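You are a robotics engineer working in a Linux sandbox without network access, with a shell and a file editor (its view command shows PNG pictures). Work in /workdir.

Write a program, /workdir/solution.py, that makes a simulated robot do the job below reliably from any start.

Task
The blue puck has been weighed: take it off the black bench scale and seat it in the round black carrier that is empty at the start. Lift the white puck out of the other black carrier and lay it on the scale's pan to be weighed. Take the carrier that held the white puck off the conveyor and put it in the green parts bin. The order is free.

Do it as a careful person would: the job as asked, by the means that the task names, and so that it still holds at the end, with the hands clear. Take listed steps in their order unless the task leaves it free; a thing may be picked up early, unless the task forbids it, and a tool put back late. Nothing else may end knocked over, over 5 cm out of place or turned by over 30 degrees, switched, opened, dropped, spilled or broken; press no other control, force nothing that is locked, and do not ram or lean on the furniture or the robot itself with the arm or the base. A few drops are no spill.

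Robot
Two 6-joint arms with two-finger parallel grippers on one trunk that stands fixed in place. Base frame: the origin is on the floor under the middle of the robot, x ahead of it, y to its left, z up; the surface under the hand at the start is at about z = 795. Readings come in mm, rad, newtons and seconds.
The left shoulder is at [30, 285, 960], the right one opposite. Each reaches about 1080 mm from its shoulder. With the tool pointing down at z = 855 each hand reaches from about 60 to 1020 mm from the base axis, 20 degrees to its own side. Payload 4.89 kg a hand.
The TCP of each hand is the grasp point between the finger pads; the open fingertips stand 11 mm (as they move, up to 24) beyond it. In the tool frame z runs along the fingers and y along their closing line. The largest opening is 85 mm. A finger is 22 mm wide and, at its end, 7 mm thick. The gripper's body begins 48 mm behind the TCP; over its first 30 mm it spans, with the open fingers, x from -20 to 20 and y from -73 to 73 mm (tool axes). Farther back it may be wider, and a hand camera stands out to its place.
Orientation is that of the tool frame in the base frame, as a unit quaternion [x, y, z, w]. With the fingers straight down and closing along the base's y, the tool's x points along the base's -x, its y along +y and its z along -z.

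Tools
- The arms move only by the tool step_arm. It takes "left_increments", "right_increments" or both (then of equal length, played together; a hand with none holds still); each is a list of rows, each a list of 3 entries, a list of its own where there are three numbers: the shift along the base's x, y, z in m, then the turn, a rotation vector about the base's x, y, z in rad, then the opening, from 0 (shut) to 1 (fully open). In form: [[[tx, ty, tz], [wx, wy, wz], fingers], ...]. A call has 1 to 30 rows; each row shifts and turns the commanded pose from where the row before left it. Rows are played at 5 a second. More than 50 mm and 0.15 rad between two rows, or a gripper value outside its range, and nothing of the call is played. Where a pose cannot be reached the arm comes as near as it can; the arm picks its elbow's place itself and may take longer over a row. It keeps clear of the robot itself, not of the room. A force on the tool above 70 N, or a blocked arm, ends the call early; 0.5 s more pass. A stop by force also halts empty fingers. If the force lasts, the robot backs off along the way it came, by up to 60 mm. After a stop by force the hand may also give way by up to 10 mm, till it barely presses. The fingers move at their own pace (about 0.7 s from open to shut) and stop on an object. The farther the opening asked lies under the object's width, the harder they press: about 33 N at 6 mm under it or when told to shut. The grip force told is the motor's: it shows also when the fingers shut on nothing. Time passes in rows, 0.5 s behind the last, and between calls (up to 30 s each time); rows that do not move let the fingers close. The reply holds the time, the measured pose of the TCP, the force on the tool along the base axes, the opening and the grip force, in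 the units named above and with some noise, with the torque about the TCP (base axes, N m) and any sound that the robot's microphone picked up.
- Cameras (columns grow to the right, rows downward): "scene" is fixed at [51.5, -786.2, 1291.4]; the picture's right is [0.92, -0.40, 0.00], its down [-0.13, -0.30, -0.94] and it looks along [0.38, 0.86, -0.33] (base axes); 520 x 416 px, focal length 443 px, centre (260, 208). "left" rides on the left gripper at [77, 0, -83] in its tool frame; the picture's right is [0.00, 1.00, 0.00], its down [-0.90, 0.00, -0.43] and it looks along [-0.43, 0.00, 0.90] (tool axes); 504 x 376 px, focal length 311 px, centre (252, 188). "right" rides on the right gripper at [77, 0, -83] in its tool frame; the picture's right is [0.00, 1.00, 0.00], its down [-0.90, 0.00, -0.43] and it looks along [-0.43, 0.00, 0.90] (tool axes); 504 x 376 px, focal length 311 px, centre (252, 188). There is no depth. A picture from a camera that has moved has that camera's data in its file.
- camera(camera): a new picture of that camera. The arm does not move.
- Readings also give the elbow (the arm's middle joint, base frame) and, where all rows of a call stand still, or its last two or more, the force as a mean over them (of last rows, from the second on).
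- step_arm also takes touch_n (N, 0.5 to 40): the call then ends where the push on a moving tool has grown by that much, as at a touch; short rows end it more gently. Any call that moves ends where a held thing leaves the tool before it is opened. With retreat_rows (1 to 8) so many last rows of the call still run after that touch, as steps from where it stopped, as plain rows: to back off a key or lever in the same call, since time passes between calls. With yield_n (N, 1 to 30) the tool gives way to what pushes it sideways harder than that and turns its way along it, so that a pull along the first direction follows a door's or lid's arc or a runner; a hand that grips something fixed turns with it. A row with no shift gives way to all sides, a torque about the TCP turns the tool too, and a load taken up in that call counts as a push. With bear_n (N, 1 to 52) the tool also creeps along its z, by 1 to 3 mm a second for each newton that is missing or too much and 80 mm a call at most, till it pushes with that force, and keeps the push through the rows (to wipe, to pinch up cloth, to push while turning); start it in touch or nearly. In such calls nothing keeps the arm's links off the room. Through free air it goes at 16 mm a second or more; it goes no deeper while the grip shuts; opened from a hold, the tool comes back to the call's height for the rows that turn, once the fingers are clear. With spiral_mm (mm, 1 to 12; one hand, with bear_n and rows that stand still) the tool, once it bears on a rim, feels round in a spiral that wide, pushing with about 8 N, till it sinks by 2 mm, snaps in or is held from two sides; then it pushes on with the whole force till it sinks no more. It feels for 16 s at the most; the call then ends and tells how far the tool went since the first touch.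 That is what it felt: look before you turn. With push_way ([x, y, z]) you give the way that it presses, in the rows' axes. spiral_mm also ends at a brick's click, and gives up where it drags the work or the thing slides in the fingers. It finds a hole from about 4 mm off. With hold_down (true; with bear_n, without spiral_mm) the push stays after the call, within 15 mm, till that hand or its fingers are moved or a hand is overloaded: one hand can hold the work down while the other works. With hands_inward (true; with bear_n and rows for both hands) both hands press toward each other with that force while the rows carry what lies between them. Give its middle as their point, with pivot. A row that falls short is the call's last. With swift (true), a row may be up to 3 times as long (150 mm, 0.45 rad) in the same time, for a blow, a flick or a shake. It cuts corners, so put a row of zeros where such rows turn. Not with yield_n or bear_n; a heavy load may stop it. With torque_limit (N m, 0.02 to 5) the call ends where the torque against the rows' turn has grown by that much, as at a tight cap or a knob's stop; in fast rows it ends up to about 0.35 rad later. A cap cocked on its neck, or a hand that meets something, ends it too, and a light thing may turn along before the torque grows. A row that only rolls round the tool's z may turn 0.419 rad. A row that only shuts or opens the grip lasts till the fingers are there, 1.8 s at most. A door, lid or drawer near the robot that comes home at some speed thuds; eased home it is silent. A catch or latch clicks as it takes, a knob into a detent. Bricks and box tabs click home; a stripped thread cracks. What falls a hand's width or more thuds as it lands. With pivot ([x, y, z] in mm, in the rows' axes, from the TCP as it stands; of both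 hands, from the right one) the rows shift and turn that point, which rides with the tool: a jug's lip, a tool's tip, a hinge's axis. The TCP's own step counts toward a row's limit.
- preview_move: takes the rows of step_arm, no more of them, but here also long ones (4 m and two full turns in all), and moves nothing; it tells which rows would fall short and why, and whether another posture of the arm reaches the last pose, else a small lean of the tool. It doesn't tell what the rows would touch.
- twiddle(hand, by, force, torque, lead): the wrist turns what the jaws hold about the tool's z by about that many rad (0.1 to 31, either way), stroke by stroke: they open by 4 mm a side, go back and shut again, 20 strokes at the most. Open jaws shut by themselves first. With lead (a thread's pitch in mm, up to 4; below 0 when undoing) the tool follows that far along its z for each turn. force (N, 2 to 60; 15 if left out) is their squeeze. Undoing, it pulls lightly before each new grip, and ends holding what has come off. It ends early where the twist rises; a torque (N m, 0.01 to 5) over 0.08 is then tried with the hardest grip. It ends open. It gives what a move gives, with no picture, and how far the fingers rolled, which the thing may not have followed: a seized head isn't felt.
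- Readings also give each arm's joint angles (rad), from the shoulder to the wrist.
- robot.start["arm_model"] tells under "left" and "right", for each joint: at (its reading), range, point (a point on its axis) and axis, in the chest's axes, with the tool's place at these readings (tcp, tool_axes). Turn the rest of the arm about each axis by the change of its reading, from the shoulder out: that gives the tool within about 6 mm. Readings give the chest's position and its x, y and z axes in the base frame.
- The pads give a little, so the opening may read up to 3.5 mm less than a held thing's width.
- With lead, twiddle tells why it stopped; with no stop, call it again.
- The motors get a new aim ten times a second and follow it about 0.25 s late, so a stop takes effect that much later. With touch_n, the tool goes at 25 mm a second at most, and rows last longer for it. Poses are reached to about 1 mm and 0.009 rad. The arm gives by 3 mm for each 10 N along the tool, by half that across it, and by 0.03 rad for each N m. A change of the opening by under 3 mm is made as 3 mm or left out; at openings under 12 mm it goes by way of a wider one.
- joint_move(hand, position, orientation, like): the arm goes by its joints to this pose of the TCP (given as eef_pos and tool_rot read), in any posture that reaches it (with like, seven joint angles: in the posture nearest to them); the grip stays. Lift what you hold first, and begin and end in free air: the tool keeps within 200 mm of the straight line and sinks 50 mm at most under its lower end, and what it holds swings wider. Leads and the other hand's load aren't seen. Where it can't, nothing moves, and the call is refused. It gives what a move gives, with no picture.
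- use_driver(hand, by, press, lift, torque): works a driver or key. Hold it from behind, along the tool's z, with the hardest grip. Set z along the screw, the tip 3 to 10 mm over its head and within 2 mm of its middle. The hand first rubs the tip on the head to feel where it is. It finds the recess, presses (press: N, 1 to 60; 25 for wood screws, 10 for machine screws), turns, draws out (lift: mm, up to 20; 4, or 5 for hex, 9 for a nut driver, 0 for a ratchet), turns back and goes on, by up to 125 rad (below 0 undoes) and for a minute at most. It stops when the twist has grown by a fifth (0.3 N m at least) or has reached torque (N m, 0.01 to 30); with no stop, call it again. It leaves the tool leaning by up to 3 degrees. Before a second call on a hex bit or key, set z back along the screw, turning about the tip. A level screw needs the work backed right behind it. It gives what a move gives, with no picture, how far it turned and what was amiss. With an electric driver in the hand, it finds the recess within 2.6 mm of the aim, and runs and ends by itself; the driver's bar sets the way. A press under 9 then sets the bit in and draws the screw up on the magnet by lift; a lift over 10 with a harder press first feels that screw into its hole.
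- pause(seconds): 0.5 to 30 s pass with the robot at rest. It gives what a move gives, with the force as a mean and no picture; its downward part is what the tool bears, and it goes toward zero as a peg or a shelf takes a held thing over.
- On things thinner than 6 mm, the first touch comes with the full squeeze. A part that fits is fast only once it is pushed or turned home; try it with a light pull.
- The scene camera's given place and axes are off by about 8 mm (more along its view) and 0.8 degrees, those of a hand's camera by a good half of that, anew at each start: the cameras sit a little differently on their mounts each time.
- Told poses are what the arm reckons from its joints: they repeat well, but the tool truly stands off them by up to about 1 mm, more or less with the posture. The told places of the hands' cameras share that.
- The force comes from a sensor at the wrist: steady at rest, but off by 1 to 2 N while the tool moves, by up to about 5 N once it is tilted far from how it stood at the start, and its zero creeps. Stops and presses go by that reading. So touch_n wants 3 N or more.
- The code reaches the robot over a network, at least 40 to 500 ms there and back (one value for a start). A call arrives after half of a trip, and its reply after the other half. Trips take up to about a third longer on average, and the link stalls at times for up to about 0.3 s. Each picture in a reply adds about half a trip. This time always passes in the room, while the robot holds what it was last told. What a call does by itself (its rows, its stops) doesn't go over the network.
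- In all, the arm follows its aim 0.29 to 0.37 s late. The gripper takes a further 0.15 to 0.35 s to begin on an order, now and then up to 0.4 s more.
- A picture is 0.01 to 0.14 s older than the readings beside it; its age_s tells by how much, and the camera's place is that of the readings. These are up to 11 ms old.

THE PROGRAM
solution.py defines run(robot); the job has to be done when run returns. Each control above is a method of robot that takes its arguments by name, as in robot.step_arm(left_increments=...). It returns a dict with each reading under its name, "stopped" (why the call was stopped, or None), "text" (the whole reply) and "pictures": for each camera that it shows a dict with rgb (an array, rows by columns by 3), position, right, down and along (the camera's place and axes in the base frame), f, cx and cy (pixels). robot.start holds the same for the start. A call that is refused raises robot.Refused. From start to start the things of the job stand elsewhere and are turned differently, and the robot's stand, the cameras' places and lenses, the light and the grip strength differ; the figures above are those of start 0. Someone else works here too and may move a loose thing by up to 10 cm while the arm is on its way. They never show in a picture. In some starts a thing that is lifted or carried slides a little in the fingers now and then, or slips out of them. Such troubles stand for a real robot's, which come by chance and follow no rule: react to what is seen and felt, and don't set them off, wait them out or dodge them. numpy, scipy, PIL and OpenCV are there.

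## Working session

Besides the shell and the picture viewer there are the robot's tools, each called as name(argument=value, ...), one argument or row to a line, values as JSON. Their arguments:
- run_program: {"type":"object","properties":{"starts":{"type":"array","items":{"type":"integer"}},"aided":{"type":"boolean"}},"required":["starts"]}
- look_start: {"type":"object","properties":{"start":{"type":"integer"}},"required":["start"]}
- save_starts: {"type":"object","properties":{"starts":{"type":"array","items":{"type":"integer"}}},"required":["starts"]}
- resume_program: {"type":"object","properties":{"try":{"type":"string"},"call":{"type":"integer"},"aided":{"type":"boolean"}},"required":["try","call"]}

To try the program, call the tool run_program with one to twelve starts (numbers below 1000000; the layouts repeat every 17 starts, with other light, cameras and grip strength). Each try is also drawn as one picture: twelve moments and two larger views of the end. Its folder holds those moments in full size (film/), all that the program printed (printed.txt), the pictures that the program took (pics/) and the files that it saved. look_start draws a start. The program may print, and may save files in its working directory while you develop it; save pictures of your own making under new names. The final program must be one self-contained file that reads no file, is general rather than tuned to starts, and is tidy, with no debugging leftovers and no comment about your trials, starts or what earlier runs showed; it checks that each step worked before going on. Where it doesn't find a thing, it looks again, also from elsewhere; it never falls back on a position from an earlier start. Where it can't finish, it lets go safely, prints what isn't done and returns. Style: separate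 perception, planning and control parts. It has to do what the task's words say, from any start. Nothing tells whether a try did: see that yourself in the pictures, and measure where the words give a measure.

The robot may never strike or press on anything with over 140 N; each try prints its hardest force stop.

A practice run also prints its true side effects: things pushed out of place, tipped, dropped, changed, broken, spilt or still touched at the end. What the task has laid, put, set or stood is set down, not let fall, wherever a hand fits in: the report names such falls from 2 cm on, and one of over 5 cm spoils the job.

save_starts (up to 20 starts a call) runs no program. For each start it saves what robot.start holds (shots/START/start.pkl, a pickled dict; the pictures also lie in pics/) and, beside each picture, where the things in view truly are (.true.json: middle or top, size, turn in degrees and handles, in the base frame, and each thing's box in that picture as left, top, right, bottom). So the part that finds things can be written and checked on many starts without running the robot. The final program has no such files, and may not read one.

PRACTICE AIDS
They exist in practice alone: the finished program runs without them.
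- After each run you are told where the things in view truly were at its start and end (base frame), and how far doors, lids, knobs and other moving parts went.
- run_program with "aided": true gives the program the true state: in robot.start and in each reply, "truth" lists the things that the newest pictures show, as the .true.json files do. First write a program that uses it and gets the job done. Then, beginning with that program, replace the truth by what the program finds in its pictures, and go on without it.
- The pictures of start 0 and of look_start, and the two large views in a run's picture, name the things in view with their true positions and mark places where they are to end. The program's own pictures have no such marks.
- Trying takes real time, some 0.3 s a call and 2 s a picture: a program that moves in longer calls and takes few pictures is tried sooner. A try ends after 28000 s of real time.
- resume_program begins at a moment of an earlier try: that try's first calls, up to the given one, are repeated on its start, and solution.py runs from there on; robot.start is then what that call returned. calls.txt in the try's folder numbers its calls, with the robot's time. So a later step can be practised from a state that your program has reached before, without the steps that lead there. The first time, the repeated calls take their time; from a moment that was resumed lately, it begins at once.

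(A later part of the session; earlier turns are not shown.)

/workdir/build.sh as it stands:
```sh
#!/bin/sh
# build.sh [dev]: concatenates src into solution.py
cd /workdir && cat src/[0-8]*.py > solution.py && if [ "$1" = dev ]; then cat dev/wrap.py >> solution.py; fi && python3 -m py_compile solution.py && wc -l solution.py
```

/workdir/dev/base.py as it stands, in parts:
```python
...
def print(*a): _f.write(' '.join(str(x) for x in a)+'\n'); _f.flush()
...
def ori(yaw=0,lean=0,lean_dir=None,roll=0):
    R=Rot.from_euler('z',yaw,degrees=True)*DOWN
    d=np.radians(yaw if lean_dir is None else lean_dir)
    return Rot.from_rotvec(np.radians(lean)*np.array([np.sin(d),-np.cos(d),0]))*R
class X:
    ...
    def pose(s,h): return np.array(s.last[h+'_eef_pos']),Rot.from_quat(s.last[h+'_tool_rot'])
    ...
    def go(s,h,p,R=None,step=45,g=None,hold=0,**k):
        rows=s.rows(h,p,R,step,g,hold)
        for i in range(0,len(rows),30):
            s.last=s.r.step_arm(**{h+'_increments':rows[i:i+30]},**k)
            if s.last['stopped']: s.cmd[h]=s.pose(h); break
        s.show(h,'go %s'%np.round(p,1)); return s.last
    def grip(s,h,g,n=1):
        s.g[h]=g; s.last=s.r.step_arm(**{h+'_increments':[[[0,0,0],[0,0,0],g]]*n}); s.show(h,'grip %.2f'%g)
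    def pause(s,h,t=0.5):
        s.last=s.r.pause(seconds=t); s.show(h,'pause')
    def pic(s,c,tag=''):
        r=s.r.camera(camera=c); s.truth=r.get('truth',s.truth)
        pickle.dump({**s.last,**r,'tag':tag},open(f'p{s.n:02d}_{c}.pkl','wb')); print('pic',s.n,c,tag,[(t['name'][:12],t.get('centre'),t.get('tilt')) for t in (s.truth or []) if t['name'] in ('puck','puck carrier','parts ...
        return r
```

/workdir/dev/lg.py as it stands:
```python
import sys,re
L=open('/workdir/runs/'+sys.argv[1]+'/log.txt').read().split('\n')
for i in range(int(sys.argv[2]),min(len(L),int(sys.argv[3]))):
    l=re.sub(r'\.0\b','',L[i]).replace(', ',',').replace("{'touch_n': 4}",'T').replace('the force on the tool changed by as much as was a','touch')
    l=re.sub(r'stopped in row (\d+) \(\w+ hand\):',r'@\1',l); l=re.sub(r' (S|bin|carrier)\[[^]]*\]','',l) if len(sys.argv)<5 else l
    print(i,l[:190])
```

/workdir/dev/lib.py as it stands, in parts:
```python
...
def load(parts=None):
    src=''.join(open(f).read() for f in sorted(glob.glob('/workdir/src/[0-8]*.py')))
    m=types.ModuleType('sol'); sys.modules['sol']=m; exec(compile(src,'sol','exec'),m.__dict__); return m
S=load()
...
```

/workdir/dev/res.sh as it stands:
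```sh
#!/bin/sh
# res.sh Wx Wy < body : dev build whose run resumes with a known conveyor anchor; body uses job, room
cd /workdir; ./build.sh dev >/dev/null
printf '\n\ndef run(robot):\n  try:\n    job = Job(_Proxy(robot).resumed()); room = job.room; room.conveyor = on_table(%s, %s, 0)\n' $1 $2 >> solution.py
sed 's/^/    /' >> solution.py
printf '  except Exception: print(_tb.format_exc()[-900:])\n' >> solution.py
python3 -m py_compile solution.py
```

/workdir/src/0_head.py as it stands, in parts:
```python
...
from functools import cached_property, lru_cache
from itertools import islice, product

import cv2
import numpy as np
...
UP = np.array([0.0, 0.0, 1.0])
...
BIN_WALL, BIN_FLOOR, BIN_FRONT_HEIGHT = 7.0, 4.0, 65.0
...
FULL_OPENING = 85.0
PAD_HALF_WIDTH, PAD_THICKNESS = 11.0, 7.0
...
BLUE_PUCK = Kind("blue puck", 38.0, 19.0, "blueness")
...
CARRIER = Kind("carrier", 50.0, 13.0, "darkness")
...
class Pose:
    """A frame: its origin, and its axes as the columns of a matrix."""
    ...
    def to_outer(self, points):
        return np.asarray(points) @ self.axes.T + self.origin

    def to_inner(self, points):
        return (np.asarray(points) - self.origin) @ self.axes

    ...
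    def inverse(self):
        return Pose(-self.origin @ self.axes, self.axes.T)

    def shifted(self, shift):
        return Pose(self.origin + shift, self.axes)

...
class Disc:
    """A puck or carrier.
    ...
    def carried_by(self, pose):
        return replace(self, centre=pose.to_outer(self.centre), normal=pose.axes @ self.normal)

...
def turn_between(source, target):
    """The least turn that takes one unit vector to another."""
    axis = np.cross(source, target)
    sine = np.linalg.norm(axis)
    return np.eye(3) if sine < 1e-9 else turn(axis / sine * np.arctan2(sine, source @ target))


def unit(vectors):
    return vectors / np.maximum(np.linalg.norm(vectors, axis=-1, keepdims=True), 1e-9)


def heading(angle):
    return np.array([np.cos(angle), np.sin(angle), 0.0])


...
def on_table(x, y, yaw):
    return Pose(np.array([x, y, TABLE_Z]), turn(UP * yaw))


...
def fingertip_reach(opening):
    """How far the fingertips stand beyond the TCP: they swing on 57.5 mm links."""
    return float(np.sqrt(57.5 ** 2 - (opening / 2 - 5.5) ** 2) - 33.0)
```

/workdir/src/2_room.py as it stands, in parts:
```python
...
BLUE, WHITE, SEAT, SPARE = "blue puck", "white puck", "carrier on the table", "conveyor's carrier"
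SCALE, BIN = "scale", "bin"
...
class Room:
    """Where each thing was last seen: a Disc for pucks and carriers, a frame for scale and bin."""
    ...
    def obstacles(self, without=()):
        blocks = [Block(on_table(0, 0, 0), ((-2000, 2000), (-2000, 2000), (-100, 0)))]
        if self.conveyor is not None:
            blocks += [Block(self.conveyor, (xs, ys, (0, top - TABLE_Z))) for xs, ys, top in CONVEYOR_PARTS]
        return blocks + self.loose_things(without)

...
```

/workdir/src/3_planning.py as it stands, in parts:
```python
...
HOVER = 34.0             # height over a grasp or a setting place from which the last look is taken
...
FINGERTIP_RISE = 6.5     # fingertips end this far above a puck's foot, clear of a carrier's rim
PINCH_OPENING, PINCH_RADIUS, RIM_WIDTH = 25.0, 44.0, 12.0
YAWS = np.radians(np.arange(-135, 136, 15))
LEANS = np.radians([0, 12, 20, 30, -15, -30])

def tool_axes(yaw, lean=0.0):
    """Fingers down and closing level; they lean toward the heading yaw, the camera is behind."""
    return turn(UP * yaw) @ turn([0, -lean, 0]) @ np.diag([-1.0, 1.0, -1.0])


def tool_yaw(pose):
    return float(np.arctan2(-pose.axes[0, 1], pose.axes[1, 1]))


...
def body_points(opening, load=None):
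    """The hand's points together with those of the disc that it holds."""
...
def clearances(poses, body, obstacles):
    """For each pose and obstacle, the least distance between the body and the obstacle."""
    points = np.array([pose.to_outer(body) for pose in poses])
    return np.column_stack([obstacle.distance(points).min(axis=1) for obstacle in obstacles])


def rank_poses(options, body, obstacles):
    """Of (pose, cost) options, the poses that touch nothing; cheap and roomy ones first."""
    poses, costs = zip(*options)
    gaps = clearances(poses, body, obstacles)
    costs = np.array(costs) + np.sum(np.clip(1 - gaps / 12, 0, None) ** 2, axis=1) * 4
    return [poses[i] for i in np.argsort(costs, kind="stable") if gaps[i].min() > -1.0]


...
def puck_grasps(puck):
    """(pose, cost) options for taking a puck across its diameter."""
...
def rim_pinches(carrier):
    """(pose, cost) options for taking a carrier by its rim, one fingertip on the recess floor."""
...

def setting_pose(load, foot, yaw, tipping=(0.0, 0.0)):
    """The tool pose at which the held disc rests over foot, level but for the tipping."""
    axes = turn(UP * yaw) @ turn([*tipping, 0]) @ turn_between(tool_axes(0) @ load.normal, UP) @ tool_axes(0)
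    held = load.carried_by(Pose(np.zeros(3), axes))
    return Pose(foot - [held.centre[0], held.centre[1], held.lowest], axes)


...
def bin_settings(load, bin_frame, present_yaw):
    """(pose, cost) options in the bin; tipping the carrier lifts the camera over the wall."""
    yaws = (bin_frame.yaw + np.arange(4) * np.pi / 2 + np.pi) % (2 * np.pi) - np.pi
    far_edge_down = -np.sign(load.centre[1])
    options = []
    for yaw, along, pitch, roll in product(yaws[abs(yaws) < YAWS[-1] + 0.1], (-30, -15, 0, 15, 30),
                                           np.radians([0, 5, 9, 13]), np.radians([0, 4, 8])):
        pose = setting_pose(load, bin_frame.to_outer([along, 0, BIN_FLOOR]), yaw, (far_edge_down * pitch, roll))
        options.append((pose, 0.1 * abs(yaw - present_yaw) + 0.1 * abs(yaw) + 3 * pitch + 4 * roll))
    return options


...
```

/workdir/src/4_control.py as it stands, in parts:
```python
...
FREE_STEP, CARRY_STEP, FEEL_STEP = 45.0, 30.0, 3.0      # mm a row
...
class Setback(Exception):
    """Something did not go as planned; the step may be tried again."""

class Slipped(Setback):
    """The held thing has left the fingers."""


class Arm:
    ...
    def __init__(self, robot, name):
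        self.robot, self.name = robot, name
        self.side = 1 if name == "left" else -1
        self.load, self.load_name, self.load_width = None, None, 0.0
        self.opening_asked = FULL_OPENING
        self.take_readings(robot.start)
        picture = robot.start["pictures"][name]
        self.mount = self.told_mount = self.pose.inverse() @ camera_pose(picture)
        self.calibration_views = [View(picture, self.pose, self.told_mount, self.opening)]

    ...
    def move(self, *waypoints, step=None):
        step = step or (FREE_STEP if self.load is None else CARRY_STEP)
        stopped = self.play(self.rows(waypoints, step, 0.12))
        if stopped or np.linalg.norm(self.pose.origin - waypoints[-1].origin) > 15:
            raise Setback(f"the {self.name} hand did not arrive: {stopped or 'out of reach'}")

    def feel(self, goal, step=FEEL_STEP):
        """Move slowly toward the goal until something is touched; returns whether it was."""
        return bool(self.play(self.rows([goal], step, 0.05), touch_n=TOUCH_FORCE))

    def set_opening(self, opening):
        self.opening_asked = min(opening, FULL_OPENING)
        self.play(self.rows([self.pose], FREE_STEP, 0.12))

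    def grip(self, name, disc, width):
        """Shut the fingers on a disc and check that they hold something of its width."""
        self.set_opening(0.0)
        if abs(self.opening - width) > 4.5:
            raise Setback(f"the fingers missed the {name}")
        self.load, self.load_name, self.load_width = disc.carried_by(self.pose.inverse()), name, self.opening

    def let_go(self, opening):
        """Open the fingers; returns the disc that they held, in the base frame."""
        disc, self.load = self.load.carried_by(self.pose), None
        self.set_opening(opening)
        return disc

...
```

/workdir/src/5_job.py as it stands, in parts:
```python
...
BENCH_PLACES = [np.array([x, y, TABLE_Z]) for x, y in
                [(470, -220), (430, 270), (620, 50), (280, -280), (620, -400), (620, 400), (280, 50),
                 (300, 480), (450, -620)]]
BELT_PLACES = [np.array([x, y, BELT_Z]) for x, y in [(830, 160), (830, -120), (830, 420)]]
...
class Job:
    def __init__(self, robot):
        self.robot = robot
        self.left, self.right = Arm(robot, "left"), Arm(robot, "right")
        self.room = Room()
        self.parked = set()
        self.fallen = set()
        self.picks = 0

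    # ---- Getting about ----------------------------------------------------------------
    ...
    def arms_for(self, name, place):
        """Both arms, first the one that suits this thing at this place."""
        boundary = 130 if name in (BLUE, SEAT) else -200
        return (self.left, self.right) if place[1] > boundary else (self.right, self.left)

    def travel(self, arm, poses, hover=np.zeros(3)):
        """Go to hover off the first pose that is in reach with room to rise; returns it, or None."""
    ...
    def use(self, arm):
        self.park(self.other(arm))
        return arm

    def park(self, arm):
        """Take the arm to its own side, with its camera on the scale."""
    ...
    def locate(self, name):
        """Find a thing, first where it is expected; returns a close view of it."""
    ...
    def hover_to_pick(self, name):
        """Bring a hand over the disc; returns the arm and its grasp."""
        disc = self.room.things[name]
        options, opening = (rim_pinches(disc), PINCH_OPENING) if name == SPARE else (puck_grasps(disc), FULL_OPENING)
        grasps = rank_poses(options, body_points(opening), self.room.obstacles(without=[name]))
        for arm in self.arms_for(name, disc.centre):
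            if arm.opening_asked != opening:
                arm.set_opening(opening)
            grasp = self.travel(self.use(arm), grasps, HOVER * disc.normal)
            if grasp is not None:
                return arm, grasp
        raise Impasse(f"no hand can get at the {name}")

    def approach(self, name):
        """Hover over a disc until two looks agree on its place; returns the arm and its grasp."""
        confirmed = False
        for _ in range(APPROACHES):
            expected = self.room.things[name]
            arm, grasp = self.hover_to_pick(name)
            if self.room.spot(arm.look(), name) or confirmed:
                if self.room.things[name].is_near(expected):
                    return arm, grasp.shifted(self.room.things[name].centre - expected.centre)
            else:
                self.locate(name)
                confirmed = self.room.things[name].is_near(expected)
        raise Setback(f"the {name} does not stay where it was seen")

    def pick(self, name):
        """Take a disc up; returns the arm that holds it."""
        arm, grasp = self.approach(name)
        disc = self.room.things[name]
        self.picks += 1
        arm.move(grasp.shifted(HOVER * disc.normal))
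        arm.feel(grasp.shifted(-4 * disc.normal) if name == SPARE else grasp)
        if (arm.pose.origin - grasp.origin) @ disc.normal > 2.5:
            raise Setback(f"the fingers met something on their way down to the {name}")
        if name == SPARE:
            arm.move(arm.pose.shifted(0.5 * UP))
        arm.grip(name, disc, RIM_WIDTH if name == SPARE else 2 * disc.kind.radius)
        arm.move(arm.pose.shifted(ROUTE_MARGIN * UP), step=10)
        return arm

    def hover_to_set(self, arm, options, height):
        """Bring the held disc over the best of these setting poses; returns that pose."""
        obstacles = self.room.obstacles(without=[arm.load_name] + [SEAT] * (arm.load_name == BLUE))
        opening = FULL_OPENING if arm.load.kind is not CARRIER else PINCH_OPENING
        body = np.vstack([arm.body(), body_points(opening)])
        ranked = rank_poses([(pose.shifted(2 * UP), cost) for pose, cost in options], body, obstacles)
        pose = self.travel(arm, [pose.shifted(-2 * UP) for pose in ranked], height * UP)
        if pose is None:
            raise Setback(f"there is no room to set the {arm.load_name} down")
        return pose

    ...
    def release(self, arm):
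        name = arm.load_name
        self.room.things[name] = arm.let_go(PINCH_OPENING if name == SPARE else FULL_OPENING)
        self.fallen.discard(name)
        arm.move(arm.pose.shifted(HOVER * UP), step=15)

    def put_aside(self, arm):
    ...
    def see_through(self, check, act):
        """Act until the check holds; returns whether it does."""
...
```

```bash
cd /workdir; python3 dev/lg.py 018_start4 172 200 | cut -c1-150| grep -v preview; cat dev/base.py
```

```text
172 175 t229.1 left 1  [807.4,235.9,977.5] yaw 60 tip 0 F [0.4,-0.9,0.8] o 11.3 
173 176 t231.2 left 2  [807.2,236.1,998.3] yaw 60 tip 0 F [0,-0.5,-1.7] o 11.3 
174 178 t234.4 left 5  [716.9,226.9,997.4] yaw 60 tip 0 F [0.5,-0.8,-1.9] o 11.3 
175 179 t236.5 left 6 T [716.8,226.7,977.3] yaw 60 tip 0 F [0.1,-0.2,-1.6] o 11.3 @6 touchs
176 180 t237.9 left 1  [716.8,226.8,977.4] yaw 60 tip 0 F [-0.2,-0.1,-0.4] o 25.5 
177 181 t239.4 left 3  [716.9,226.6,1011.1] yaw 60 tip 0 F [0.1,-0.3,-0.9] o 25.5 
179 184 t242.6 left 9  [643.9,159.2,1310.1] yaw 0 tip 12 F [0.6,-0.6,0.4] o 25.5 
180 185 t244.6 left 1  [643.9,159.1,1310.4] yaw 0 tip 12 F [-0.3,-0.3,0.8] o 85.1 
181 186 PIC 34 left [644,159,1310.5]  | puck[428,-229,812] puck[475,-35,822] K[650,206,801]180 K[428,-229,801]
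182    spot conveyor's carrier [645.2,206.3,801.6] tilt 0 sup 0.91 1.4s
183 188 t248.3 left 3  [749.2,158.3,1232.1] yaw 0 tip 0 F [0.7,-0.5,-0.7] o 85.1 
184 189 PIC 35 left [748.6,158.8,1232.1]  | puck[428,-229,812] puck[475,-35,822] K[650,206,801]180 K[428,-229,801]
185    spot conveyor's carrier [645.7,206.2,804.8] tilt 0 sup 0.91 0.0s
186    TRUTH USED conveyor's carrier [650.  206.  801.5]
187 191 t252.1 left 6  [645.7,209.6,1007] yaw 0 tip 0 F [0.2,-0.4,-0.5] o 85.1 
188 192 PIC 36 left [645.7,209.8,1006.9]  | puck[428,-229,812] puck[475,-35,822] K[650,206,801]180 K[428,-229,801]
189    spot conveyor's carrier [648,206.2,800.2] tilt 0 sup 1.00 0.0s
190 193 t254.7 left 1  [645.7,209.6,1007] yaw 0 tip 0 F [0,-0.4,-0.3] o 24.8 
191 195 t257.6 left 9  [610.7,228,859.9] yaw 60 tip 0 F [0.4,-0.8,0] o 24.8 
192 196 PIC 37 left [609.7,229,859.8]  | puck[428,-229,812] puck[475,-35,822] K[650,206,801]180 K[428,-229,801]
193    spot conveyor's carrier [648.9,206,800.5] tilt 0 sup 0.93 0.0s
194 197 t259.1 left 1  [611.4,227.4,859.6] yaw 60 tip 0 F [-0.1,-0.8,-0.4] o 24.8 
195 198 t262.3 left 13 T [611.6,227.6,831.6] yaw 60 tip 0 F [0.2,-0.7,0.4] o 24.8 @12 touch
196 PRINT Setback: the fingers met something on their way down to the conveyor's carrier.
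197 200 t265.7 left 10  [644.5,209.7,1008] yaw 0 tip 0 F [-0.2,-0.3,-0.8] o 24.8 
198 201 t267.6 left 1  [644.5,209.7,1007.9] yaw 0 tip 0 F [0.1,-0.4,-0.9] o 85.1 
199 202 PIC 38 left [644.5,209.8,1007.7]  | puck[428,-229,812] puck[475,-35,822] K[650,206,801]180 K[428,-229,801]
import numpy as np, pickle, time
_f=open('log.txt','w')
def print(*a): _f.write(' '.join(str(x) for x in a)+'\n'); _f.flush()
from scipy.spatial.transform import Rotation as Rot
DOWN=Rot.from_quat([0,1,0,0])
def ori(yaw=0,lean=0,lean_dir=None,roll=0):
    R=Rot.from_euler('z',yaw,degrees=True)*DOWN
    d=np.radians(yaw if lean_dir is None else lean_dir)
    return Rot.from_rotvec(np.radians(lean)*np.array([np.sin(d),-np.cos(d),0]))*R
class X:
    def __init__(s,robot):
        s.r=robot; s.last=robot.start; s.g={'left':1.,'right':1.}; s.n=0; s.truth=robot.start.get('truth'); s.log=[]; s.cmd={h:s.pose(h) for h in s.g}
    def pose(s,h): return np.array(s.last[h+'_eef_pos']),Rot.from_quat(s.last[h+'_tool_rot'])
    def rows(s,h,p,R,step=45,g=None,hold=0):
        p0,R0=s.cmd[h]; s.cmd[h]=(np.array(p,float),R if R is not None else R0); d=np.array(p,float)-p0; w=((R if R is not None else R0)*R0.inv()).as_rotvec()
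        n=int(max(1,np.ceil(np.linalg.norm(d)/step),np.ceil(np.linalg.norm(w)/0.14)))
        if g is not None: s.g[h]=g
        return [[list(d/n/1000),list(w/n),s.g[h]]]*n+[[[0,0,0],[0,0,0],s.g[h]]]*hold
    def show(s,h,tag=''):
        r=s.last
        p,R=s.pose(h)
        for t in r.get('truth',[]):
            if t['name'] in ('puck','puck carrier') and np.linalg.norm(t['centre']-p)<70 and r[h+'_opening']<80 and r[h+'_gripper_force']>10: print('INHAND',h,r['time'],t['name'],R.inv().apply(t['centre']-p).round(0),t['tilt'],'at',p.round(),r[h+'_opening'],r[h+'_gripper_force'])
        print(tag,h,'t',r['time'],r[h+'_eef_pos'],r[h+'_tool_rot'],'F',r[h+'_wrist_force'],'T',r[h+'_ft_torque'],'open',r[h+'_opening'],r[h+'_gripper_force'],'stop',(r['stopped'] or '')[:90])
    def go(s,h,p,R=None,step=45,g=None,hold=0,**k):
        rows=s.rows(h,p,R,step,g,hold)
        for i in range(0,len(rows),30):
            s.last=s.r.step_arm(**{h+'_increments':rows[i:i+30]},**k)
            if s.last['stopped']: s.cmd[h]=s.pose(h); break
        s.show(h,'go %s'%np.round(p,1)); return s.last
    def grip(s,h,g,n=1):
        s.g[h]=g; s.last=s.r.step_arm(**{h+'_increments':[[[0,0,0],[0,0,0],g]]*n}); s.show(h,'grip %.2f'%g)
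    def pause(s,h,t=0.5):
        s.last=s.r.pause(seconds=t); s.show(h,'pause')
    def pic(s,c,tag=''):
        r=s.r.camera(camera=c); s.truth=r.get('truth',s.truth)
        pickle.dump({**s.last,**r,'tag':tag},open(f'p{s.n:02d}_{c}.pkl','wb')); print('pic',s.n,c,tag,[(t['name'][:12],t.get('centre'),t.get('tilt')) for t in (s.truth or []) if t['name'] in ('puck','puck carrier','parts bin','bench scale')]); s.n+=1
        return r
```

```bash
cd /workdir; cp dev/base.py solution.py; cat >> solution.py <<'E'
def run(robot):
    st=robot.pause(seconds=0.5); robot.start.update({k:v for k,v in st.items() if k!='pictures'}) if False else None
    class R_: pass
    x=X.__new__(X); x.r=robot; x.last=st; x.g={'left':1.,'right':1.}; x.n=0; x.truth=None; x.cmd={h:x.pose(h) for h in x.g}
    h='left'
    x.go(h,[606,206,850],ori(0)); x.go(h,[606,206,807],step=5,touch_n=4)
    x.go(h,[618,206,807],step=3); x.pic(h)
    x.grip(h,0.92,4); x.pic(h); x.grip(h,0.0,3); x.pic(h)
    p,_=x.pose(h); x.go(h,p+[0,0,15],step=5); x.pic(h)
E
```

```text
(no output)
```

resume_program(
  try="018_start4",
  call=192,
  aided=true,
)

```text
start 4: the program ran to its end; ended at 267 s after 11 calls; force stops 0; side effects: carrier is still touched; picture: runs/020_start4/film.png
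truly, at the start (base frame, mm): puck middle [538.0, -35.0, 822.0], turned -90.0 degrees; carrier top [428.0, -229.0, 803.0], turned 11.0 degrees; puck middle [846.0, 214.0, 963.0], turned -90.0 degrees; bench scale pan top [538.0, -35.0, 813.0], turned -90.0 degrees; puck carrier middle [846.0, 214.0, 952.0], turned -90.0 degrees; good bin top [465.0, 367.0, 799.0], turned 145.0 degrees; parts bin middle [465.0, 367.0, 857.0], turned 145.0 degrees; bench scale tare button middle [434.0, -90.0, 814.0], slid to -0.0 (shut 0.0, open 2.0)
truly, at the end (base frame, mm): puck middle [428.0, -229.0, 812.0], turned -90.0 degrees; carrier top [428.0, -229.0, 803.0], turned 11.0 degrees; puck middle [475.0, -35.0, 822.0], turned -90.0 degrees; bench scale pan top [538.0, -35.0, 813.0], turned -90.0 degrees; puck carrier middle [655.0, 205.0, 816.0], turned -91.0 degrees; good bin top [465.0, 367.0, 799.0], turned 145.0 degrees; parts bin middle [465.0, 367.0, 857.0], turned 145.0 degrees; bench scale middle [520.0, -35.0, 804.0], turned -90.0 degrees; bench scale tare button middle [434.0, -90.0, 814.0], slid to -0.0 (shut 0.0, open 2.0); stop button middle [739.0, -317.0, 874.0], slid to -0.0 (shut 0.0, open 4.0); reset button middle [739.0, -379.0, 874.0], slid to -0.0 (shut 0.0, open 4.0); start button middle [739.0, -255.0, 874.0], slid to -0.0 (shut 0.0, open 4.0); jog button middle [739.0, -441.0, 874.0], slid to -0.0 (shut 0.0, open 4.0); read button middle [739.0, -503.0, 874.0], slid to -0.0 (shut 0.0, open 4.0); puck carrier middle [428.0, -229.0, 801.0], turned 11.0 degrees
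truly, parts that move: bench scale tare button slides from 0 (shut) to 2 (open) mm: -0 at the start, -0 to -0 on the way, -0 at the end; start button slides from 0 (shut) to 4 (open) mm: -0 at the start, -0 to -0 on the way, -0 at the end; stop button slides from 0 (shut) to 4 (open) mm: -0 at the start, -0 to -0 on the way, -0 at the end; reset button slides from 0 (shut) to 4 (open) mm: -0 at the start, -0 to -0 on the way, -0 at the end; jog button slides from 0 (shut) to 4 (open) mm: -0 at the start, -0 to -0 on the way, -0 at the end; read button slides from 0 (shut) to 4 (open) mm: -0 at the start, -0 to -0 on the way, -0 at the end; direction switch turns from -30 (shut) to 30 (open) degrees: -30 at the start, -30 to -30 on the way, -30 at the end; camera hold switch turns from -30 (shut) to 30 (open) degrees: -30 at the start, -30 to -30 on the way, -30 at the end
```

```bash
cd /workdir; d=$(ls -d runs/* | tail -1); echo $d; cut -c1-230 $d/log.txt
```

```text
runs/020_start4
go [606 206 850] left t 255.4 [606.9, 205.6, 850.2] [0.001, 1.0, 0.002, 0.0] F [0.1, -0.5, -0.4] T [0.07, 0.0, 0.0] open 85.1 0.0 stop 
go [606 206 807] left t 258.1 [606.5, 205.7, 807.5] [0.001, 1.0, 0.002, 0.0] F [-0.4, -0.6, -0.2] T [0.09, -0.08, 0.01] open 85.1 0.0 stop 
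go [618 206 807] left t 259.7 [618.5, 205.8, 807.5] [0.001, 1.0, 0.002, 0.0] F [-0.4, -0.5, -0.3] T [0.15, -0.03, 0.03] open 85.1 0.2 stop 
pic 0 left  [('puck', [428.0, -229.0, 812.0], 0), ('puck', [475.0, -35.0, 822.0], 0), ('puck carrier', [655.0, 206.0, 801.0], 180), ('parts bin', [465.0, 367.0, 857.0], 0), ('bench scale', [520.0, -35.0, 804.0], 0), ('puck carrier
grip 0.92 left t 262.4 [618.5, 205.7, 807.8] [0.001, 1.0, 0.002, 0.0] F [0.1, -0.2, 0.1] T [0.02, -0.02, 0.03] open 85.1 30.6 stop 
pic 1 left  [('puck', [428.0, -229.0, 812.0], 0), ('puck', [475.0, -35.0, 822.0], 0), ('puck carrier', [655.0, 206.0, 802.0], 180), ('parts bin', [465.0, 367.0, 857.0], 0), ('bench scale', [520.0, -35.0, 804.0], 0), ('puck carrier
grip 0.00 left t 264.3 [618.5, 205.7, 807.8] [0.001, 1.0, 0.002, 0.0] F [0.4, -1.0, -0.4] T [0.14, 0.04, -0.01] open 85.1 30.8 stop 
pic 2 left  [('puck', [428.0, -229.0, 812.0], 0), ('puck', [475.0, -35.0, 822.0], 0), ('puck carrier', [655.0, 206.0, 802.0], 180), ('parts bin', [465.0, 367.0, 857.0], 0), ('bench scale', [520.0, -35.0, 804.0], 0), ('puck carrier
go [618.5 205.7 822.8] left t 266.4 [618.9, 205.2, 822.7] [0.001, 1.0, 0.002, -0.001] F [0.2, -0.7, -1.7] T [0.11, 0.05, -0.02] open 85.1 31.0 stop 
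pic 3 left  [('puck', [428.0, -229.0, 812.0], 0), ('puck', [475.0, -35.0, 822.0], 0), ('puck carrier', [655.0, 205.0, 816.0], 180), ('parts bin', [465.0, 367.0, 857.0], 0), ('bench scale', [520.0, -35.0, 804.0], 0), ('puck carrier
```

```bash
cd /workdir; cp dev/base.py solution.py; cat >> solution.py <<'E'
def run(robot):
    st=robot.pause(seconds=0.5)
    x=X.__new__(X); x.r=robot; x.last=st; x.g={'left':1.,'right':1.}; x.n=0; x.truth=None; x.cmd={h:x.pose(h) for h in x.g}
    h='left'; c=np.array([650.,206])
    def K():
        T=robot.camera(camera=h)['truth']; t=[t for t in T if t['name']=='puck carrier' and t['centre'][1]>0][0]; print('K',t['centre'],t['tilt'],x.last[h+'_opening'],x.pose(h)[0]); return np.array(t['centre'][:2])
    for o in (85,83,81,78,74):
        d=np.sqrt(50**2-(o/2)**2)+11; z=795+np.sqrt(57.5**2-(o/2-5.5)**2)-33+1
        x.go(h,[c[0]-d-6,c[1],850],ori(0),g=o/85); x.go(h,[c[0]-d-6,c[1],z],step=5,touch_n=4)
        x.go(h,[c[0]-d+3,c[1],z],step=3); K(); x.grip(h,0.0,1); K()
        p,_=x.pose(h); x.go(h,p+[0,0,20],step=10); K()
        x.go(h,p+[0,-100,20],step=40); x.go(h,p+[-8,0,20],step=40); x.pause(h,4); K()
        x.go(h,p+[-8,0,0],step=5); x.grip(h,1.0,1); x.go(h,p+[-20,0,0],step=10); x.go(h,p+[-20,0,50]); c=K()
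E
```

```text
(no output)
```

resume_program(
  try="018_start4",
  call=192,
  aided=true,
)

```text
start 4: the program ran to its end; ended at 382 s after 86 calls; force stops 0; side effects: none; picture: runs/021_start4/film.png
truly, at the start (base frame, mm): puck middle [538.0, -35.0, 822.0], turned -90.0 degrees; carrier top [428.0, -229.0, 803.0], turned 11.0 degrees; puck middle [846.0, 214.0, 963.0], turned -90.0 degrees; bench scale pan top [538.0, -35.0, 813.0], turned -90.0 degrees; puck carrier middle [846.0, 214.0, 952.0], turned -90.0 degrees; good bin top [465.0, 367.0, 799.0], turned 145.0 degrees; parts bin middle [465.0, 367.0, 857.0], turned 145.0 degrees; bench scale tare button middle [434.0, -90.0, 814.0], slid to -0.0 (shut 0.0, open 2.0)
truly, at the end (base frame, mm): puck middle [428.0, -229.0, 812.0], turned -90.0 degrees; carrier top [428.0, -229.0, 803.0], turned 11.0 degrees; puck middle [475.0, -35.0, 822.0], turned -90.0 degrees; bench scale pan top [538.0, -35.0, 813.0], turned -90.0 degrees; puck carrier middle [673.0, 208.0, 801.0], turned -90.0 degrees; good bin top [465.0, 367.0, 799.0], turned 145.0 degrees; parts bin middle [465.0, 367.0, 857.0], turned 145.0 degrees; bench scale middle [520.0, -35.0, 804.0], turned -90.0 degrees; bench scale tare button middle [434.0, -90.0, 814.0], slid to -0.0 (shut 0.0, open 2.0); stop button middle [739.0, -317.0, 874.0], slid to -0.0 (shut 0.0, open 4.0); reset button middle [739.0, -379.0, 874.0], slid to -0.0 (shut 0.0, open 4.0); start button middle [739.0, -255.0, 874.0], slid to -0.0 (shut 0.0, open 4.0); jog button middle [739.0, -441.0, 874.0], slid to -0.0 (shut 0.0, open 4.0); read button middle [739.0, -503.0, 874.0], slid to -0.0 (shut 0.0, open 4.0); puck carrier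 middle [428.0, -229.0, 801.0], turned 11.0 degrees
truly, parts that move: bench scale tare button slides from 0 (shut) to 2 (open) mm: -0 at the start, -0 to -0 on the way, -0 at the end; stop button slides from 0 (shut) to 4 (open) mm: -0 at the start, -0 to -0 on the way, -0 at the end; reset button slides from 0 (shut) to 4 (open) mm: -0 at the start, -0 to -0 on the way, -0 at the end; start button slides from 0 (shut) to 4 (open) mm: -0 at the start, -0 to -0 on the way, -0 at the end; jog button slides from 0 (shut) to 4 (open) mm: -0 at the start, -0 to -0 on the way, -0 at the end; read button slides from 0 (shut) to 4 (open) mm: -0 at the start, -0 to -0 on the way, -0 at the end; direction switch turns from -30 (shut) to 30 (open) degrees: -30 at the start, -30 to -30 on the way, -30 at the end
```

```bash
cd /workdir; d=$(ls -d runs/* | tail -1); echo $d; grep "^K\|left the" $d/log.txt | cut -c1-230
```

```text
runs/021_start4
K [653.0, 206.0, 801.0] 180 85.1 [616.1 206.1 807.4]
K [653.0, 206.0, 802.0] 180 85.1 [616.1 206.2 807.7]
K [652.0, 206.0, 822.0] 180 85.1 [615.9 206.3 828.2]
K [645.0, 207.0, 822.0] 179 84.9 [608.5 206.6 828.3]
K [645.0, 206.0, 801.0] 180 85.1 [595.5 206.9 857.7]
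K [645.0, 207.0, 801.0] 180 85.1 [608.5 206.7 808.2]
K [645.0, 207.0, 802.0] 180 85.1 [608.6 207.1 808.8]
K [645.0, 208.0, 822.0] 180 85.1 [608.8 207.6 829.3]
K [636.0, 207.0, 821.0] 178 84.9 [599.6 207.2 829.1]
K [637.0, 207.0, 801.0] 180 85.1 [588.2 206.9 859.4]
K [639.0, 207.0, 801.0] 180 81.7 [599.5 207.  809.2]
K [639.0, 207.0, 802.0] 180 81.2 [599.5 207.  809.5]
K [639.0, 207.0, 822.0] 180 81.2 [599.4 206.8 830.1]
K [631.0, 208.0, 822.0] 179 81.2 [591.1 208.  830.2]
K [631.0, 208.0, 801.0] 180 85.1 [578.7 208.  860.7]
K [633.0, 209.0, 801.0] 180 78.4 [591.3 208.8 810.5]
K [653.0, 209.0, 801.0] 180 0.0 [591.8 208.5 818.7]
go [591.8 208.5 838.7] left t 341.0 [591.0, 209.9, 838.6] [0.002, 1.0, 0.0, 0.002] F [-0.1, -0.2, -0.7] T [0.05, -0.03, 0.0] open 0.0 27.0 stop stopped in row 3 (left hand): the held thing left the tool; the commanded pose is now 
K [653.0, 209.0, 801.0] 180 0.0 [591.  209.9 838.6]
K [653.0, 209.0, 801.0] 180 0.0 [583.6 208.3 838.2]
K [653.0, 209.0, 801.0] 180 85.1 [571.4 208.4 868.5]
K [656.0, 209.0, 801.0] 180 74.3 [611.3 208.8 810.3]
grip 0.00 left t 363.8 [611.3, 208.5, 818.6] [0.001, 1.0, 0.0, 0.001] F [-3.8, -0.8, 10.5] T [0.12, 0.05, -0.02] open 28.1 4.7 stop stopped in row 1 (left hand): the held thing left the tool; the commanded pose is now the 
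K [673.0, 208.0, 801.0] 180 28.1 [611.3 208.5 818.6]
K [673.0, 208.0, 801.0] 180 0.0 [611.  208.6 841.1]
K [673.0, 208.0, 801.0] 180 0.0 [603.7 206.7 841.7]
K [673.0, 208.0, 801.0] 180 84.9 [591.7 207.8 871.5]
```

```bash
cd /workdir
cat > dev/moves.py <<'E'
import sys,glob,re,numpy as np
for p in sys.argv[1:]:
  for d in sorted(glob.glob('/workdir/runs/'+p+'_*')):
    L=open(d+'/log.txt').read().split('\n'); last={}; held=False
    for i,l in enumerate(L):
        if re.search(r' o (7[4-7]|1[0-3])\.\d',l) or 'slipped' in l: last={k:v for k,v in last.items() if k in('scale','bin','carrier on the table')}
        m=re.match(r'   spot (.*?) \[(.*?)\]',l)
        if m:
            c=np.array(eval(m.group(2)))
            if m.group(1) in last and np.linalg.norm(c-last[m.group(1)])>12: print(d.split('/')[-1],i,m.group(1),last[m.group(1)].round(),'->',c.round())
            last[m.group(1)]=c
E
python3 dev/moves.py 008 019
```

```text
008_start0 106 conveyor's carrier [797. 113. 950.] -> [837. 152. 950.]
008_start0 109 conveyor's carrier [837. 152. 950.] -> [856. 171. 951.]
008_start1 26 blue puck [537. -36. 823.] -> [473. -31. 822.]
008_start1 29 blue puck [473. -31. 822.] -> [460. -30. 822.]
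008_start5 26 blue puck [588. -87. 823.] -> [535. -70. 822.]
008_start5 29 blue puck [535. -70. 822.] -> [503. -61. 822.]
008_start6 75 conveyor's carrier [898. 165. 951.] -> [919. 173. 952.]
008_start6 78 conveyor's carrier [919. 173. 952.] -> [944. 182. 951.]
019_start13 11 bin [520. 427. 795.] -> [503. 421. 795.]
019_start13 29 blue puck [590. -34. 822.] -> [640. -54. 822.]
019_start13 74 scale [567. -23. 795.] -> [573. -37. 795.]
019_start14 30 blue puck [589. -85. 822.] -> [530. -84. 821.]
019_start21 29 blue puck [538. -35. 821.] -> [452. -36. 821.]
019_start22 30 blue puck [588. -84. 823.] -> [529. -65. 823.]
019_start22 33 blue puck [529. -65. 823.] -> [516. -60. 823.]
```

```bash
cd /workdir; cp -r src dev/src_v2; cat > dev/ed.py <<'E'
def sub(f,a,b):
    f='/workdir/src/'+{0:'0_head',1:'1_perception',2:'2_room',3:'3_planning',4:'4_control',5:'5_job'}[f]+'.py'
    s=open(f).read(); assert s.count(a)==1,(f,a,s.count(a)); open(f,'w').write(s.replace(a,b))
E
cd dev; python3 - <<'E'
from ed import sub
sub(0,'''from itertools import islice, product
''','''from itertools import islice, product
from typing import Callable
''')
sub(3,'''PINCH_OPENING, PINCH_RADIUS, RIM_WIDTH = 25.0, 44.0, 12.0
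''','''PINCH_OPENING, PINCH_RADIUS, RIM_WIDTH = 25.0, 44.0, 12.0
FLANK_GAP = 6.0          # how far short of a carrier's flanks the open fingers come down
''')
sub(3,'''def setting_pose(''','''def flank_grasps(carrier):
    """(pose, cost) options for a carrier that lies upside down.

    It is wider than the open jaws, so they take it by its flanks, short of its middle.
    """
    frame = Pose(carrier.top - carrier.normal * CARRIER.height, turn_between(UP, carrier.normal))
    short = np.sqrt(CARRIER.radius ** 2 - (FULL_OPENING / 2) ** 2) + PAD_HALF_WIDTH + FLANK_GAP
    return [(frame @ Pose(UP * (fingertip_reach(FULL_OPENING) + 1.5) - short * heading(yaw), tool_axes(yaw)), abs(yaw))
            for yaw in YAWS]


@dataclass(frozen=True)
class Grip:
    """A way of holding a disc."""
    grasps: Callable         # where the fingers may come down
    opening: float           # of the fingers before and after the hold
    width: float             # of the part between them
    probe: float = 0.0       # how much deeper they feel for the floor under them
    advance: float = 0.0     # how far they go forward from there before they shut


ACROSS = Grip(puck_grasps, FULL_OPENING, 2 * BLUE_PUCK.radius)
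BY_RIM = Grip(rim_pinches, PINCH_OPENING, RIM_WIDTH, probe=4.0)
BY_FLANKS = Grip(flank_grasps, FULL_OPENING, FULL_OPENING, probe=5.5, advance=FLANK_GAP + 4)


def setting_pose(''')
sub(3,'''    """(pose, cost) options in the bin; tipping the carrier lifts the camera over the wall."""
    yaws = (bin_frame.yaw + np.arange(4) * np.pi / 2 + np.pi) % (2 * np.pi) - np.pi
    far_edge_down = -np.sign(load.centre[1])
    options = []
    for yaw, along, pitch, roll in product(yaws[abs(yaws) < YAWS[-1] + 0.1], (-30, -15, 0, 15, 30),
                                           np.radians([0, 5, 9, 13]), np.radians([0, 4, 8])):
        pose = setting_pose(load, bin_frame.to_outer([along, 0, BIN_FLOOR]), yaw, (far_edge_down * pitch, roll))
''','''    """(pose, cost) options in the bin; tipping the far edge down lifts the camera over the wall."""
    yaws = (bin_frame.yaw + np.arange(4) * np.pi / 2 + np.pi) % (2 * np.pi) - np.pi
    ahead, leftward = unit((tool_axes(0) @ load.centre)[:2])
    options = []
    for yaw, along, pitch, roll in product(yaws[abs(yaws) < YAWS[-1] + 0.1], (-30, -15, 0, 15, 30),
                                           np.radians([0, 5, 9, 13]), np.radians([0, 4, 8])):
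        foot = bin_frame.to_outer([along, 0, BIN_FLOOR]) + 9 * ahead * heading(yaw)
        pose = setting_pose(load, foot, yaw, (-leftward * pitch, ahead * pitch + roll))
''')
sub(4,'''        self.load, self.load_name, self.load_width = None, None, 0.0
''','''        self.load, self.load_name, self.load_width, self.grip = None, None, 0.0, None
''')
sub(4,'''    def grip(self, name, disc, width):
        """Shut the fingers on a disc and check that they hold something of its width."""
        self.set_opening(0.0)
        if abs(self.opening - width) > 4.5:
            raise Setback(f"the fingers missed the {name}")
        self.load, self.load_name, self.load_width = disc.carried_by(self.pose.inverse()), name, self.opening
''','''    def take(self, name, disc, grip, grasp):
        """Come down to the grasp, shut the fingers, and check that they hold what they should."""
        self.move(grasp.shifted(HOVER * disc.normal))
        self.feel(grasp.shifted(-grip.probe * disc.normal))
        if (self.pose.origin - grasp.origin) @ disc.normal > 2.5:
            raise Missed(f"the fingers met something on their way down to the {name}")
        if grip.probe:
            self.move(self.pose.shifted(0.5 * UP - grip.advance * self.pose.axes[:, 0]), step=FEEL_STEP)
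        self.set_opening(0.0)
        if abs(self.opening - grip.width) > 4.5:
            raise Missed(f"the fingers missed the {name}")
        self.load, self.load_name = disc.carried_by(self.pose.inverse()), name
        self.load_width, self.grip = self.opening, grip
''')
sub(4,'''class Slipped(Setback):''','''class Missed(Setback):
    """The fingers did not get hold of the thing."""


class Slipped(Setback):''')
sub(5,'''        self.fallen = set()
''','''        self.fallen = set()
        self.grips = {BLUE: [ACROSS], WHITE: [ACROSS], SPARE: [BY_RIM, BY_FLANKS]}
''')
sub(5,'''        """Bring a hand over the disc; returns the arm and its grasp."""
        disc = self.room.things[name]
        options, opening = (rim_pinches(disc), PINCH_OPENING) if name == SPARE else (puck_grasps(disc), FULL_OPENING)
        grasps = rank_poses(options, body_points(opening), self.room.obstacles(without=[name]))
        for arm in self.arms_for(name, disc.centre):
            if arm.opening_asked != opening:
                arm.set_opening(opening)
            grasp = self.travel(self.use(arm), grasps, HOVER * disc.normal)
            if grasp is not None:
                return arm, grasp
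''','''        """Bring a hand over the disc; returns the arm, its grip and its grasp."""
        disc = self.room.things[name]
        for grip, arm in product(self.grips[name], self.arms_for(name, disc.centre)):
            grasps = rank_poses(grip.grasps(disc), body_points(grip.opening), self.room.obstacles(without=[name]))
            if arm.opening_asked != grip.opening:
                arm.set_opening(grip.opening)
            grasp = self.travel(self.use(arm), grasps, HOVER * disc.normal)
            if grasp is not None:
                return arm, grip, grasp
''')
sub(5,'''        """Hover over a disc until two looks agree on its place; returns the arm and its grasp."""''','''        """Hover over a disc, as hover_to_pick does, until two looks agree on its place."""''')
sub(5,'''            arm, grasp = self.hover_to_pick(name)
''','''            arm, grip, grasp = self.hover_to_pick(name)
''')
sub(5,'''return arm, grasp.shifted(self''','''return arm, grip, grasp.shifted(self''')
sub(5,'''        """Take a disc up; returns the arm that holds it."""
        arm, grasp = self.approach(name)
        disc = self.room.things[name]
        self.picks += 1
        arm.move(grasp.shifted(HOVER * disc.normal))
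        arm.feel(grasp.shifted(-4 * disc.normal) if name == SPARE else grasp)
        if (arm.pose.origin - grasp.origin) @ disc.normal > 2.5:
            raise Setback(f"the fingers met something on their way down to the {name}")
        if name == SPARE:
            arm.move(arm.pose.shifted(0.5 * UP))
        arm.grip(name, disc, RIM_WIDTH if name == SPARE else 2 * disc.kind.radius)
''','''        """Take a disc up; returns the arm that holds it. A grip that misses goes last next time."""
        arm, grip, grasp = self.approach(name)
        self.picks += 1
        try:
            arm.take(name, self.room.things[name], grip, grasp)
        except Missed:
            self.grips[name].sort(key=lambda other: other is grip)
            raise
''')
sub(5,'''        opening = FULL_OPENING if arm.load.kind is not CARRIER else PINCH_OPENING
        body = np.vstack([arm.body(), body_points(opening)])
''','''        body = np.vstack([arm.body(), body_points(arm.grip.opening)])
''')
sub(5,'''arm.let_go(PINCH_OPENING if name == SPARE else FULL_OPENING)
        self.fallen.discard(name)
        arm.move(arm.pose.shifted(HOVER * UP), step=15)
''','''arm.let_go(arm.grip.opening)
        self.fallen.discard(name)
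        free = arm.pose.shifted(arm.grip.advance / 2 * arm.pose.axes[:, 0])
        arm.move(free, free.shifted(HOVER * UP), step=15)
''')
sub(5,'''[(470, -220), (430, 270), (620, 50), (280, -280), (620, -400), (620, 400), (280, 50),
                 (300, 480), (450, -620)]]''','''[(420, -220), (400, 270), (620, 50), (280, -350), (620, -400), (620, 400), (280, 50),
                 (300, 480), (450, -620)]]''')
E
cat > t5.py <<'E'
from lib import *
import time
r=S.Room(); r.conveyor=S.on_table(846,214,0)
for yaw in (0,30,55,90,140,200,270):
  r.things[S.BIN]=S.on_table(465,367,np.radians(yaw))
  for nm,c,o in (('flank',[-37.3,0,5],85),('rim',[0,44,22.5],25)):
    load=S.Disc(S.CARRIER,np.array(c),np.array([0,0,-1.])); t=time.time()
    body=np.vstack([S.body_points(o if o>50 else 11,load),S.body_points(o)])
    P=S.rank_poses([(p.shifted(2*S.UP),c) for p,c in S.bin_settings(load,r.things[S.BIN],0)],body,r.obstacles())
    p=P[0]; print(yaw,nm,len(P),round(np.degrees(S.tool_yaw(p))),round(np.degrees(load.carried_by(p).tilt)),r.things[S.BIN].to_inner(load.carried_by(p).centre).round(),S.clearances([p],body,r.obstacles())[0][-4:].round(1),round(time.time()-t,2))
E
python3 t5.py
```

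```text
0 flank 150 90 17 [-15.   9.  27.] [12.1  6.2 18.  50. ] 0.42
0 rim 66 90 13 [-30.   0.  24.] [ 2.6  9.2 30.3 63.6] 0.39
30 flank 150 -60 17 [ 0. -9. 27.] [ 6.2 12.1 33.  35.9] 0.38
30 rim 66 -60 13 [ 0.  0. 24.] [ 9.2  2.6 18.5 60.3] 0.38
55 flank 160 -35 17 [-0. -9. 27.] [ 6.2 12.1 33.  35.9] 0.37
55 rim 30 -35 13 [15.  0. 24.] [ 9.2  2.6 33.5 45.3] 0.37
90 flank 160 0 17 [15. -9. 27.] [ 6.2 12.1 48.  21. ] 0.37
90 rim 30 0 13 [15.  0. 24.] [ 9.2  2.6 33.5 45.3] 0.39
140 flank 210 50 17 [15. -9. 27.] [ 6.2 12.1 48.  21. ] 0.54
140 rim 66 50 13 [15.  0. 24.] [ 9.2  2.6 33.5 45.3] 0.52
200 flank 160 -70 17 [-15.   9.  27.] [12.1  6.2 18.  50. ] 0.38
200 rim 66 -70 13 [-30.  -0.  24.] [ 2.6  9.2 30.3 63.6] 0.39
270 flank 160 0 17 [-15.   9.  27.] [12.1  6.2 18.  50. ] 0.39
270 rim 36 0 13 [-30.  -0.  24.] [ 2.6  9.2 30.3 63.6] 0.39
```

```bash
cd /workdir/dev; python3 - <<'E'
from ed import sub
sub(3,'''+ 9 * ahead * heading(yaw)''','''+ (4 + 4 * ahead) * heading(yaw)''')
E
python3 t5.py | head -6; cd ..; dev/res.sh 846 214 <<'E'
for n in (SCALE, BIN): job.locate(n)
room.things[SEAT] = Disc(CARRIER, np.array([428., -229, 801.5]), UP); room.things[SPARE] = Disc(CARRIER, np.array([700., 206, 801.5]), UP)
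print(job.see_through(job.spare_is_in_bin, job.bin_spare))
job.park(job.left)
E
```

```text
0 flank 128 90 17 [-15.   8.  27.] [12.1  7.1 18.  50. ] 0.42
0 rim 66 90 0 [-30.   4.  12.] [ 3.5  5.  30.5 34. ] 0.39
30 flank 128 -60 17 [15. -8. 27.] [ 7.1 12.1 48.  21. ] 0.38
30 rim 68 -60 0 [15. -4. 13.] [ 5.   3.5 15.5 45.5] 0.39
55 flank 148 -35 17 [-0. -8. 27.] [ 7.1 12.1 33.  35.9] 0.38
55 rim 30 -35 0 [15. -4. 13.] [ 5.   3.5 15.5 45.5] 0.39
```

resume_program(
  try="018_start4",
  call=192,
  aided=true,
)

```text
start 4: the program ran to its end; ended at 400 s after 94 calls; force stops 0; side effects: none; picture: runs/022_start4/film.png
truly, at the start (base frame, mm): puck middle [538.0, -35.0, 822.0], turned -90.0 degrees; carrier top [428.0, -229.0, 803.0], turned 11.0 degrees; puck middle [846.0, 214.0, 963.0], turned -90.0 degrees; bench scale pan top [538.0, -35.0, 813.0], turned -90.0 degrees; puck carrier middle [846.0, 214.0, 952.0], turned -90.0 degrees; good bin top [465.0, 367.0, 799.0], turned 145.0 degrees; parts bin middle [465.0, 367.0, 857.0], turned 145.0 degrees; bench scale tare button middle [434.0, -90.0, 814.0], slid to -0.0 (shut 0.0, open 2.0)
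truly, at the end (base frame, mm): puck middle [428.0, -229.0, 812.0], turned -90.0 degrees; carrier top [428.0, -229.0, 803.0], turned 11.0 degrees; puck middle [475.0, -35.0, 822.0], turned -90.0 degrees; bench scale pan top [538.0, -35.0, 813.0], turned -90.0 degrees; puck carrier middle [473.0, 361.0, 805.0], turned -126.0 degrees; good bin top [465.0, 367.0, 799.0], turned 145.0 degrees; parts bin middle [465.0, 367.0, 857.0], turned 145.0 degrees; stop button middle [739.0, -317.0, 874.0], slid to -0.0 (shut 0.0, open 4.0); reset button middle [739.0, -379.0, 874.0], slid to -0.0 (shut 0.0, open 4.0); start button middle [739.0, -255.0, 874.0], slid to -0.0 (shut 0.0, open 4.0); jog button middle [739.0, -441.0, 874.0], slid to -0.0 (shut 0.0, open 4.0); read button middle [739.0, -503.0, 874.0], slid to -0.0 (shut 0.0, open 4.0); puck carrier middle [428.0, -229.0, 801.0], turned 11.0 degrees
truly, parts that move: bench scale tare button slides from 0 (shut) to 2 (open) mm: -0 at the start, -0 to -0 on the way, -0 at the end; stop button slides from 0 (shut) to 4 (open) mm: -0 at the start, -0 to -0 on the way, -0 at the end; reset button slides from 0 (shut) to 4 (open) mm: -0 at the start, -0 to -0 on the way, -0 at the end; start button slides from 0 (shut) to 4 (open) mm: -0 at the start, -0 to -0 on the way, -0 at the end; jog button slides from 0 (shut) to 4 (open) mm: -0 at the start, -0 to -0 on the way, -0 at the end; read button slides from 0 (shut) to 4 (open) mm: -0 at the start, -0 to -0 on the way, -0 at the end; zero button slides from 0 (shut) to 4 (open) mm: -0 at the start, -0 to -0 on the way, -0 at the end; emergency stop knob slides from 0 (shut) to 8 (open) mm: 0 at the start, 0 to 0 on the way, 0 at the end
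Setback: the fingers met something on their way down to the conveyor's carrier.
True
```

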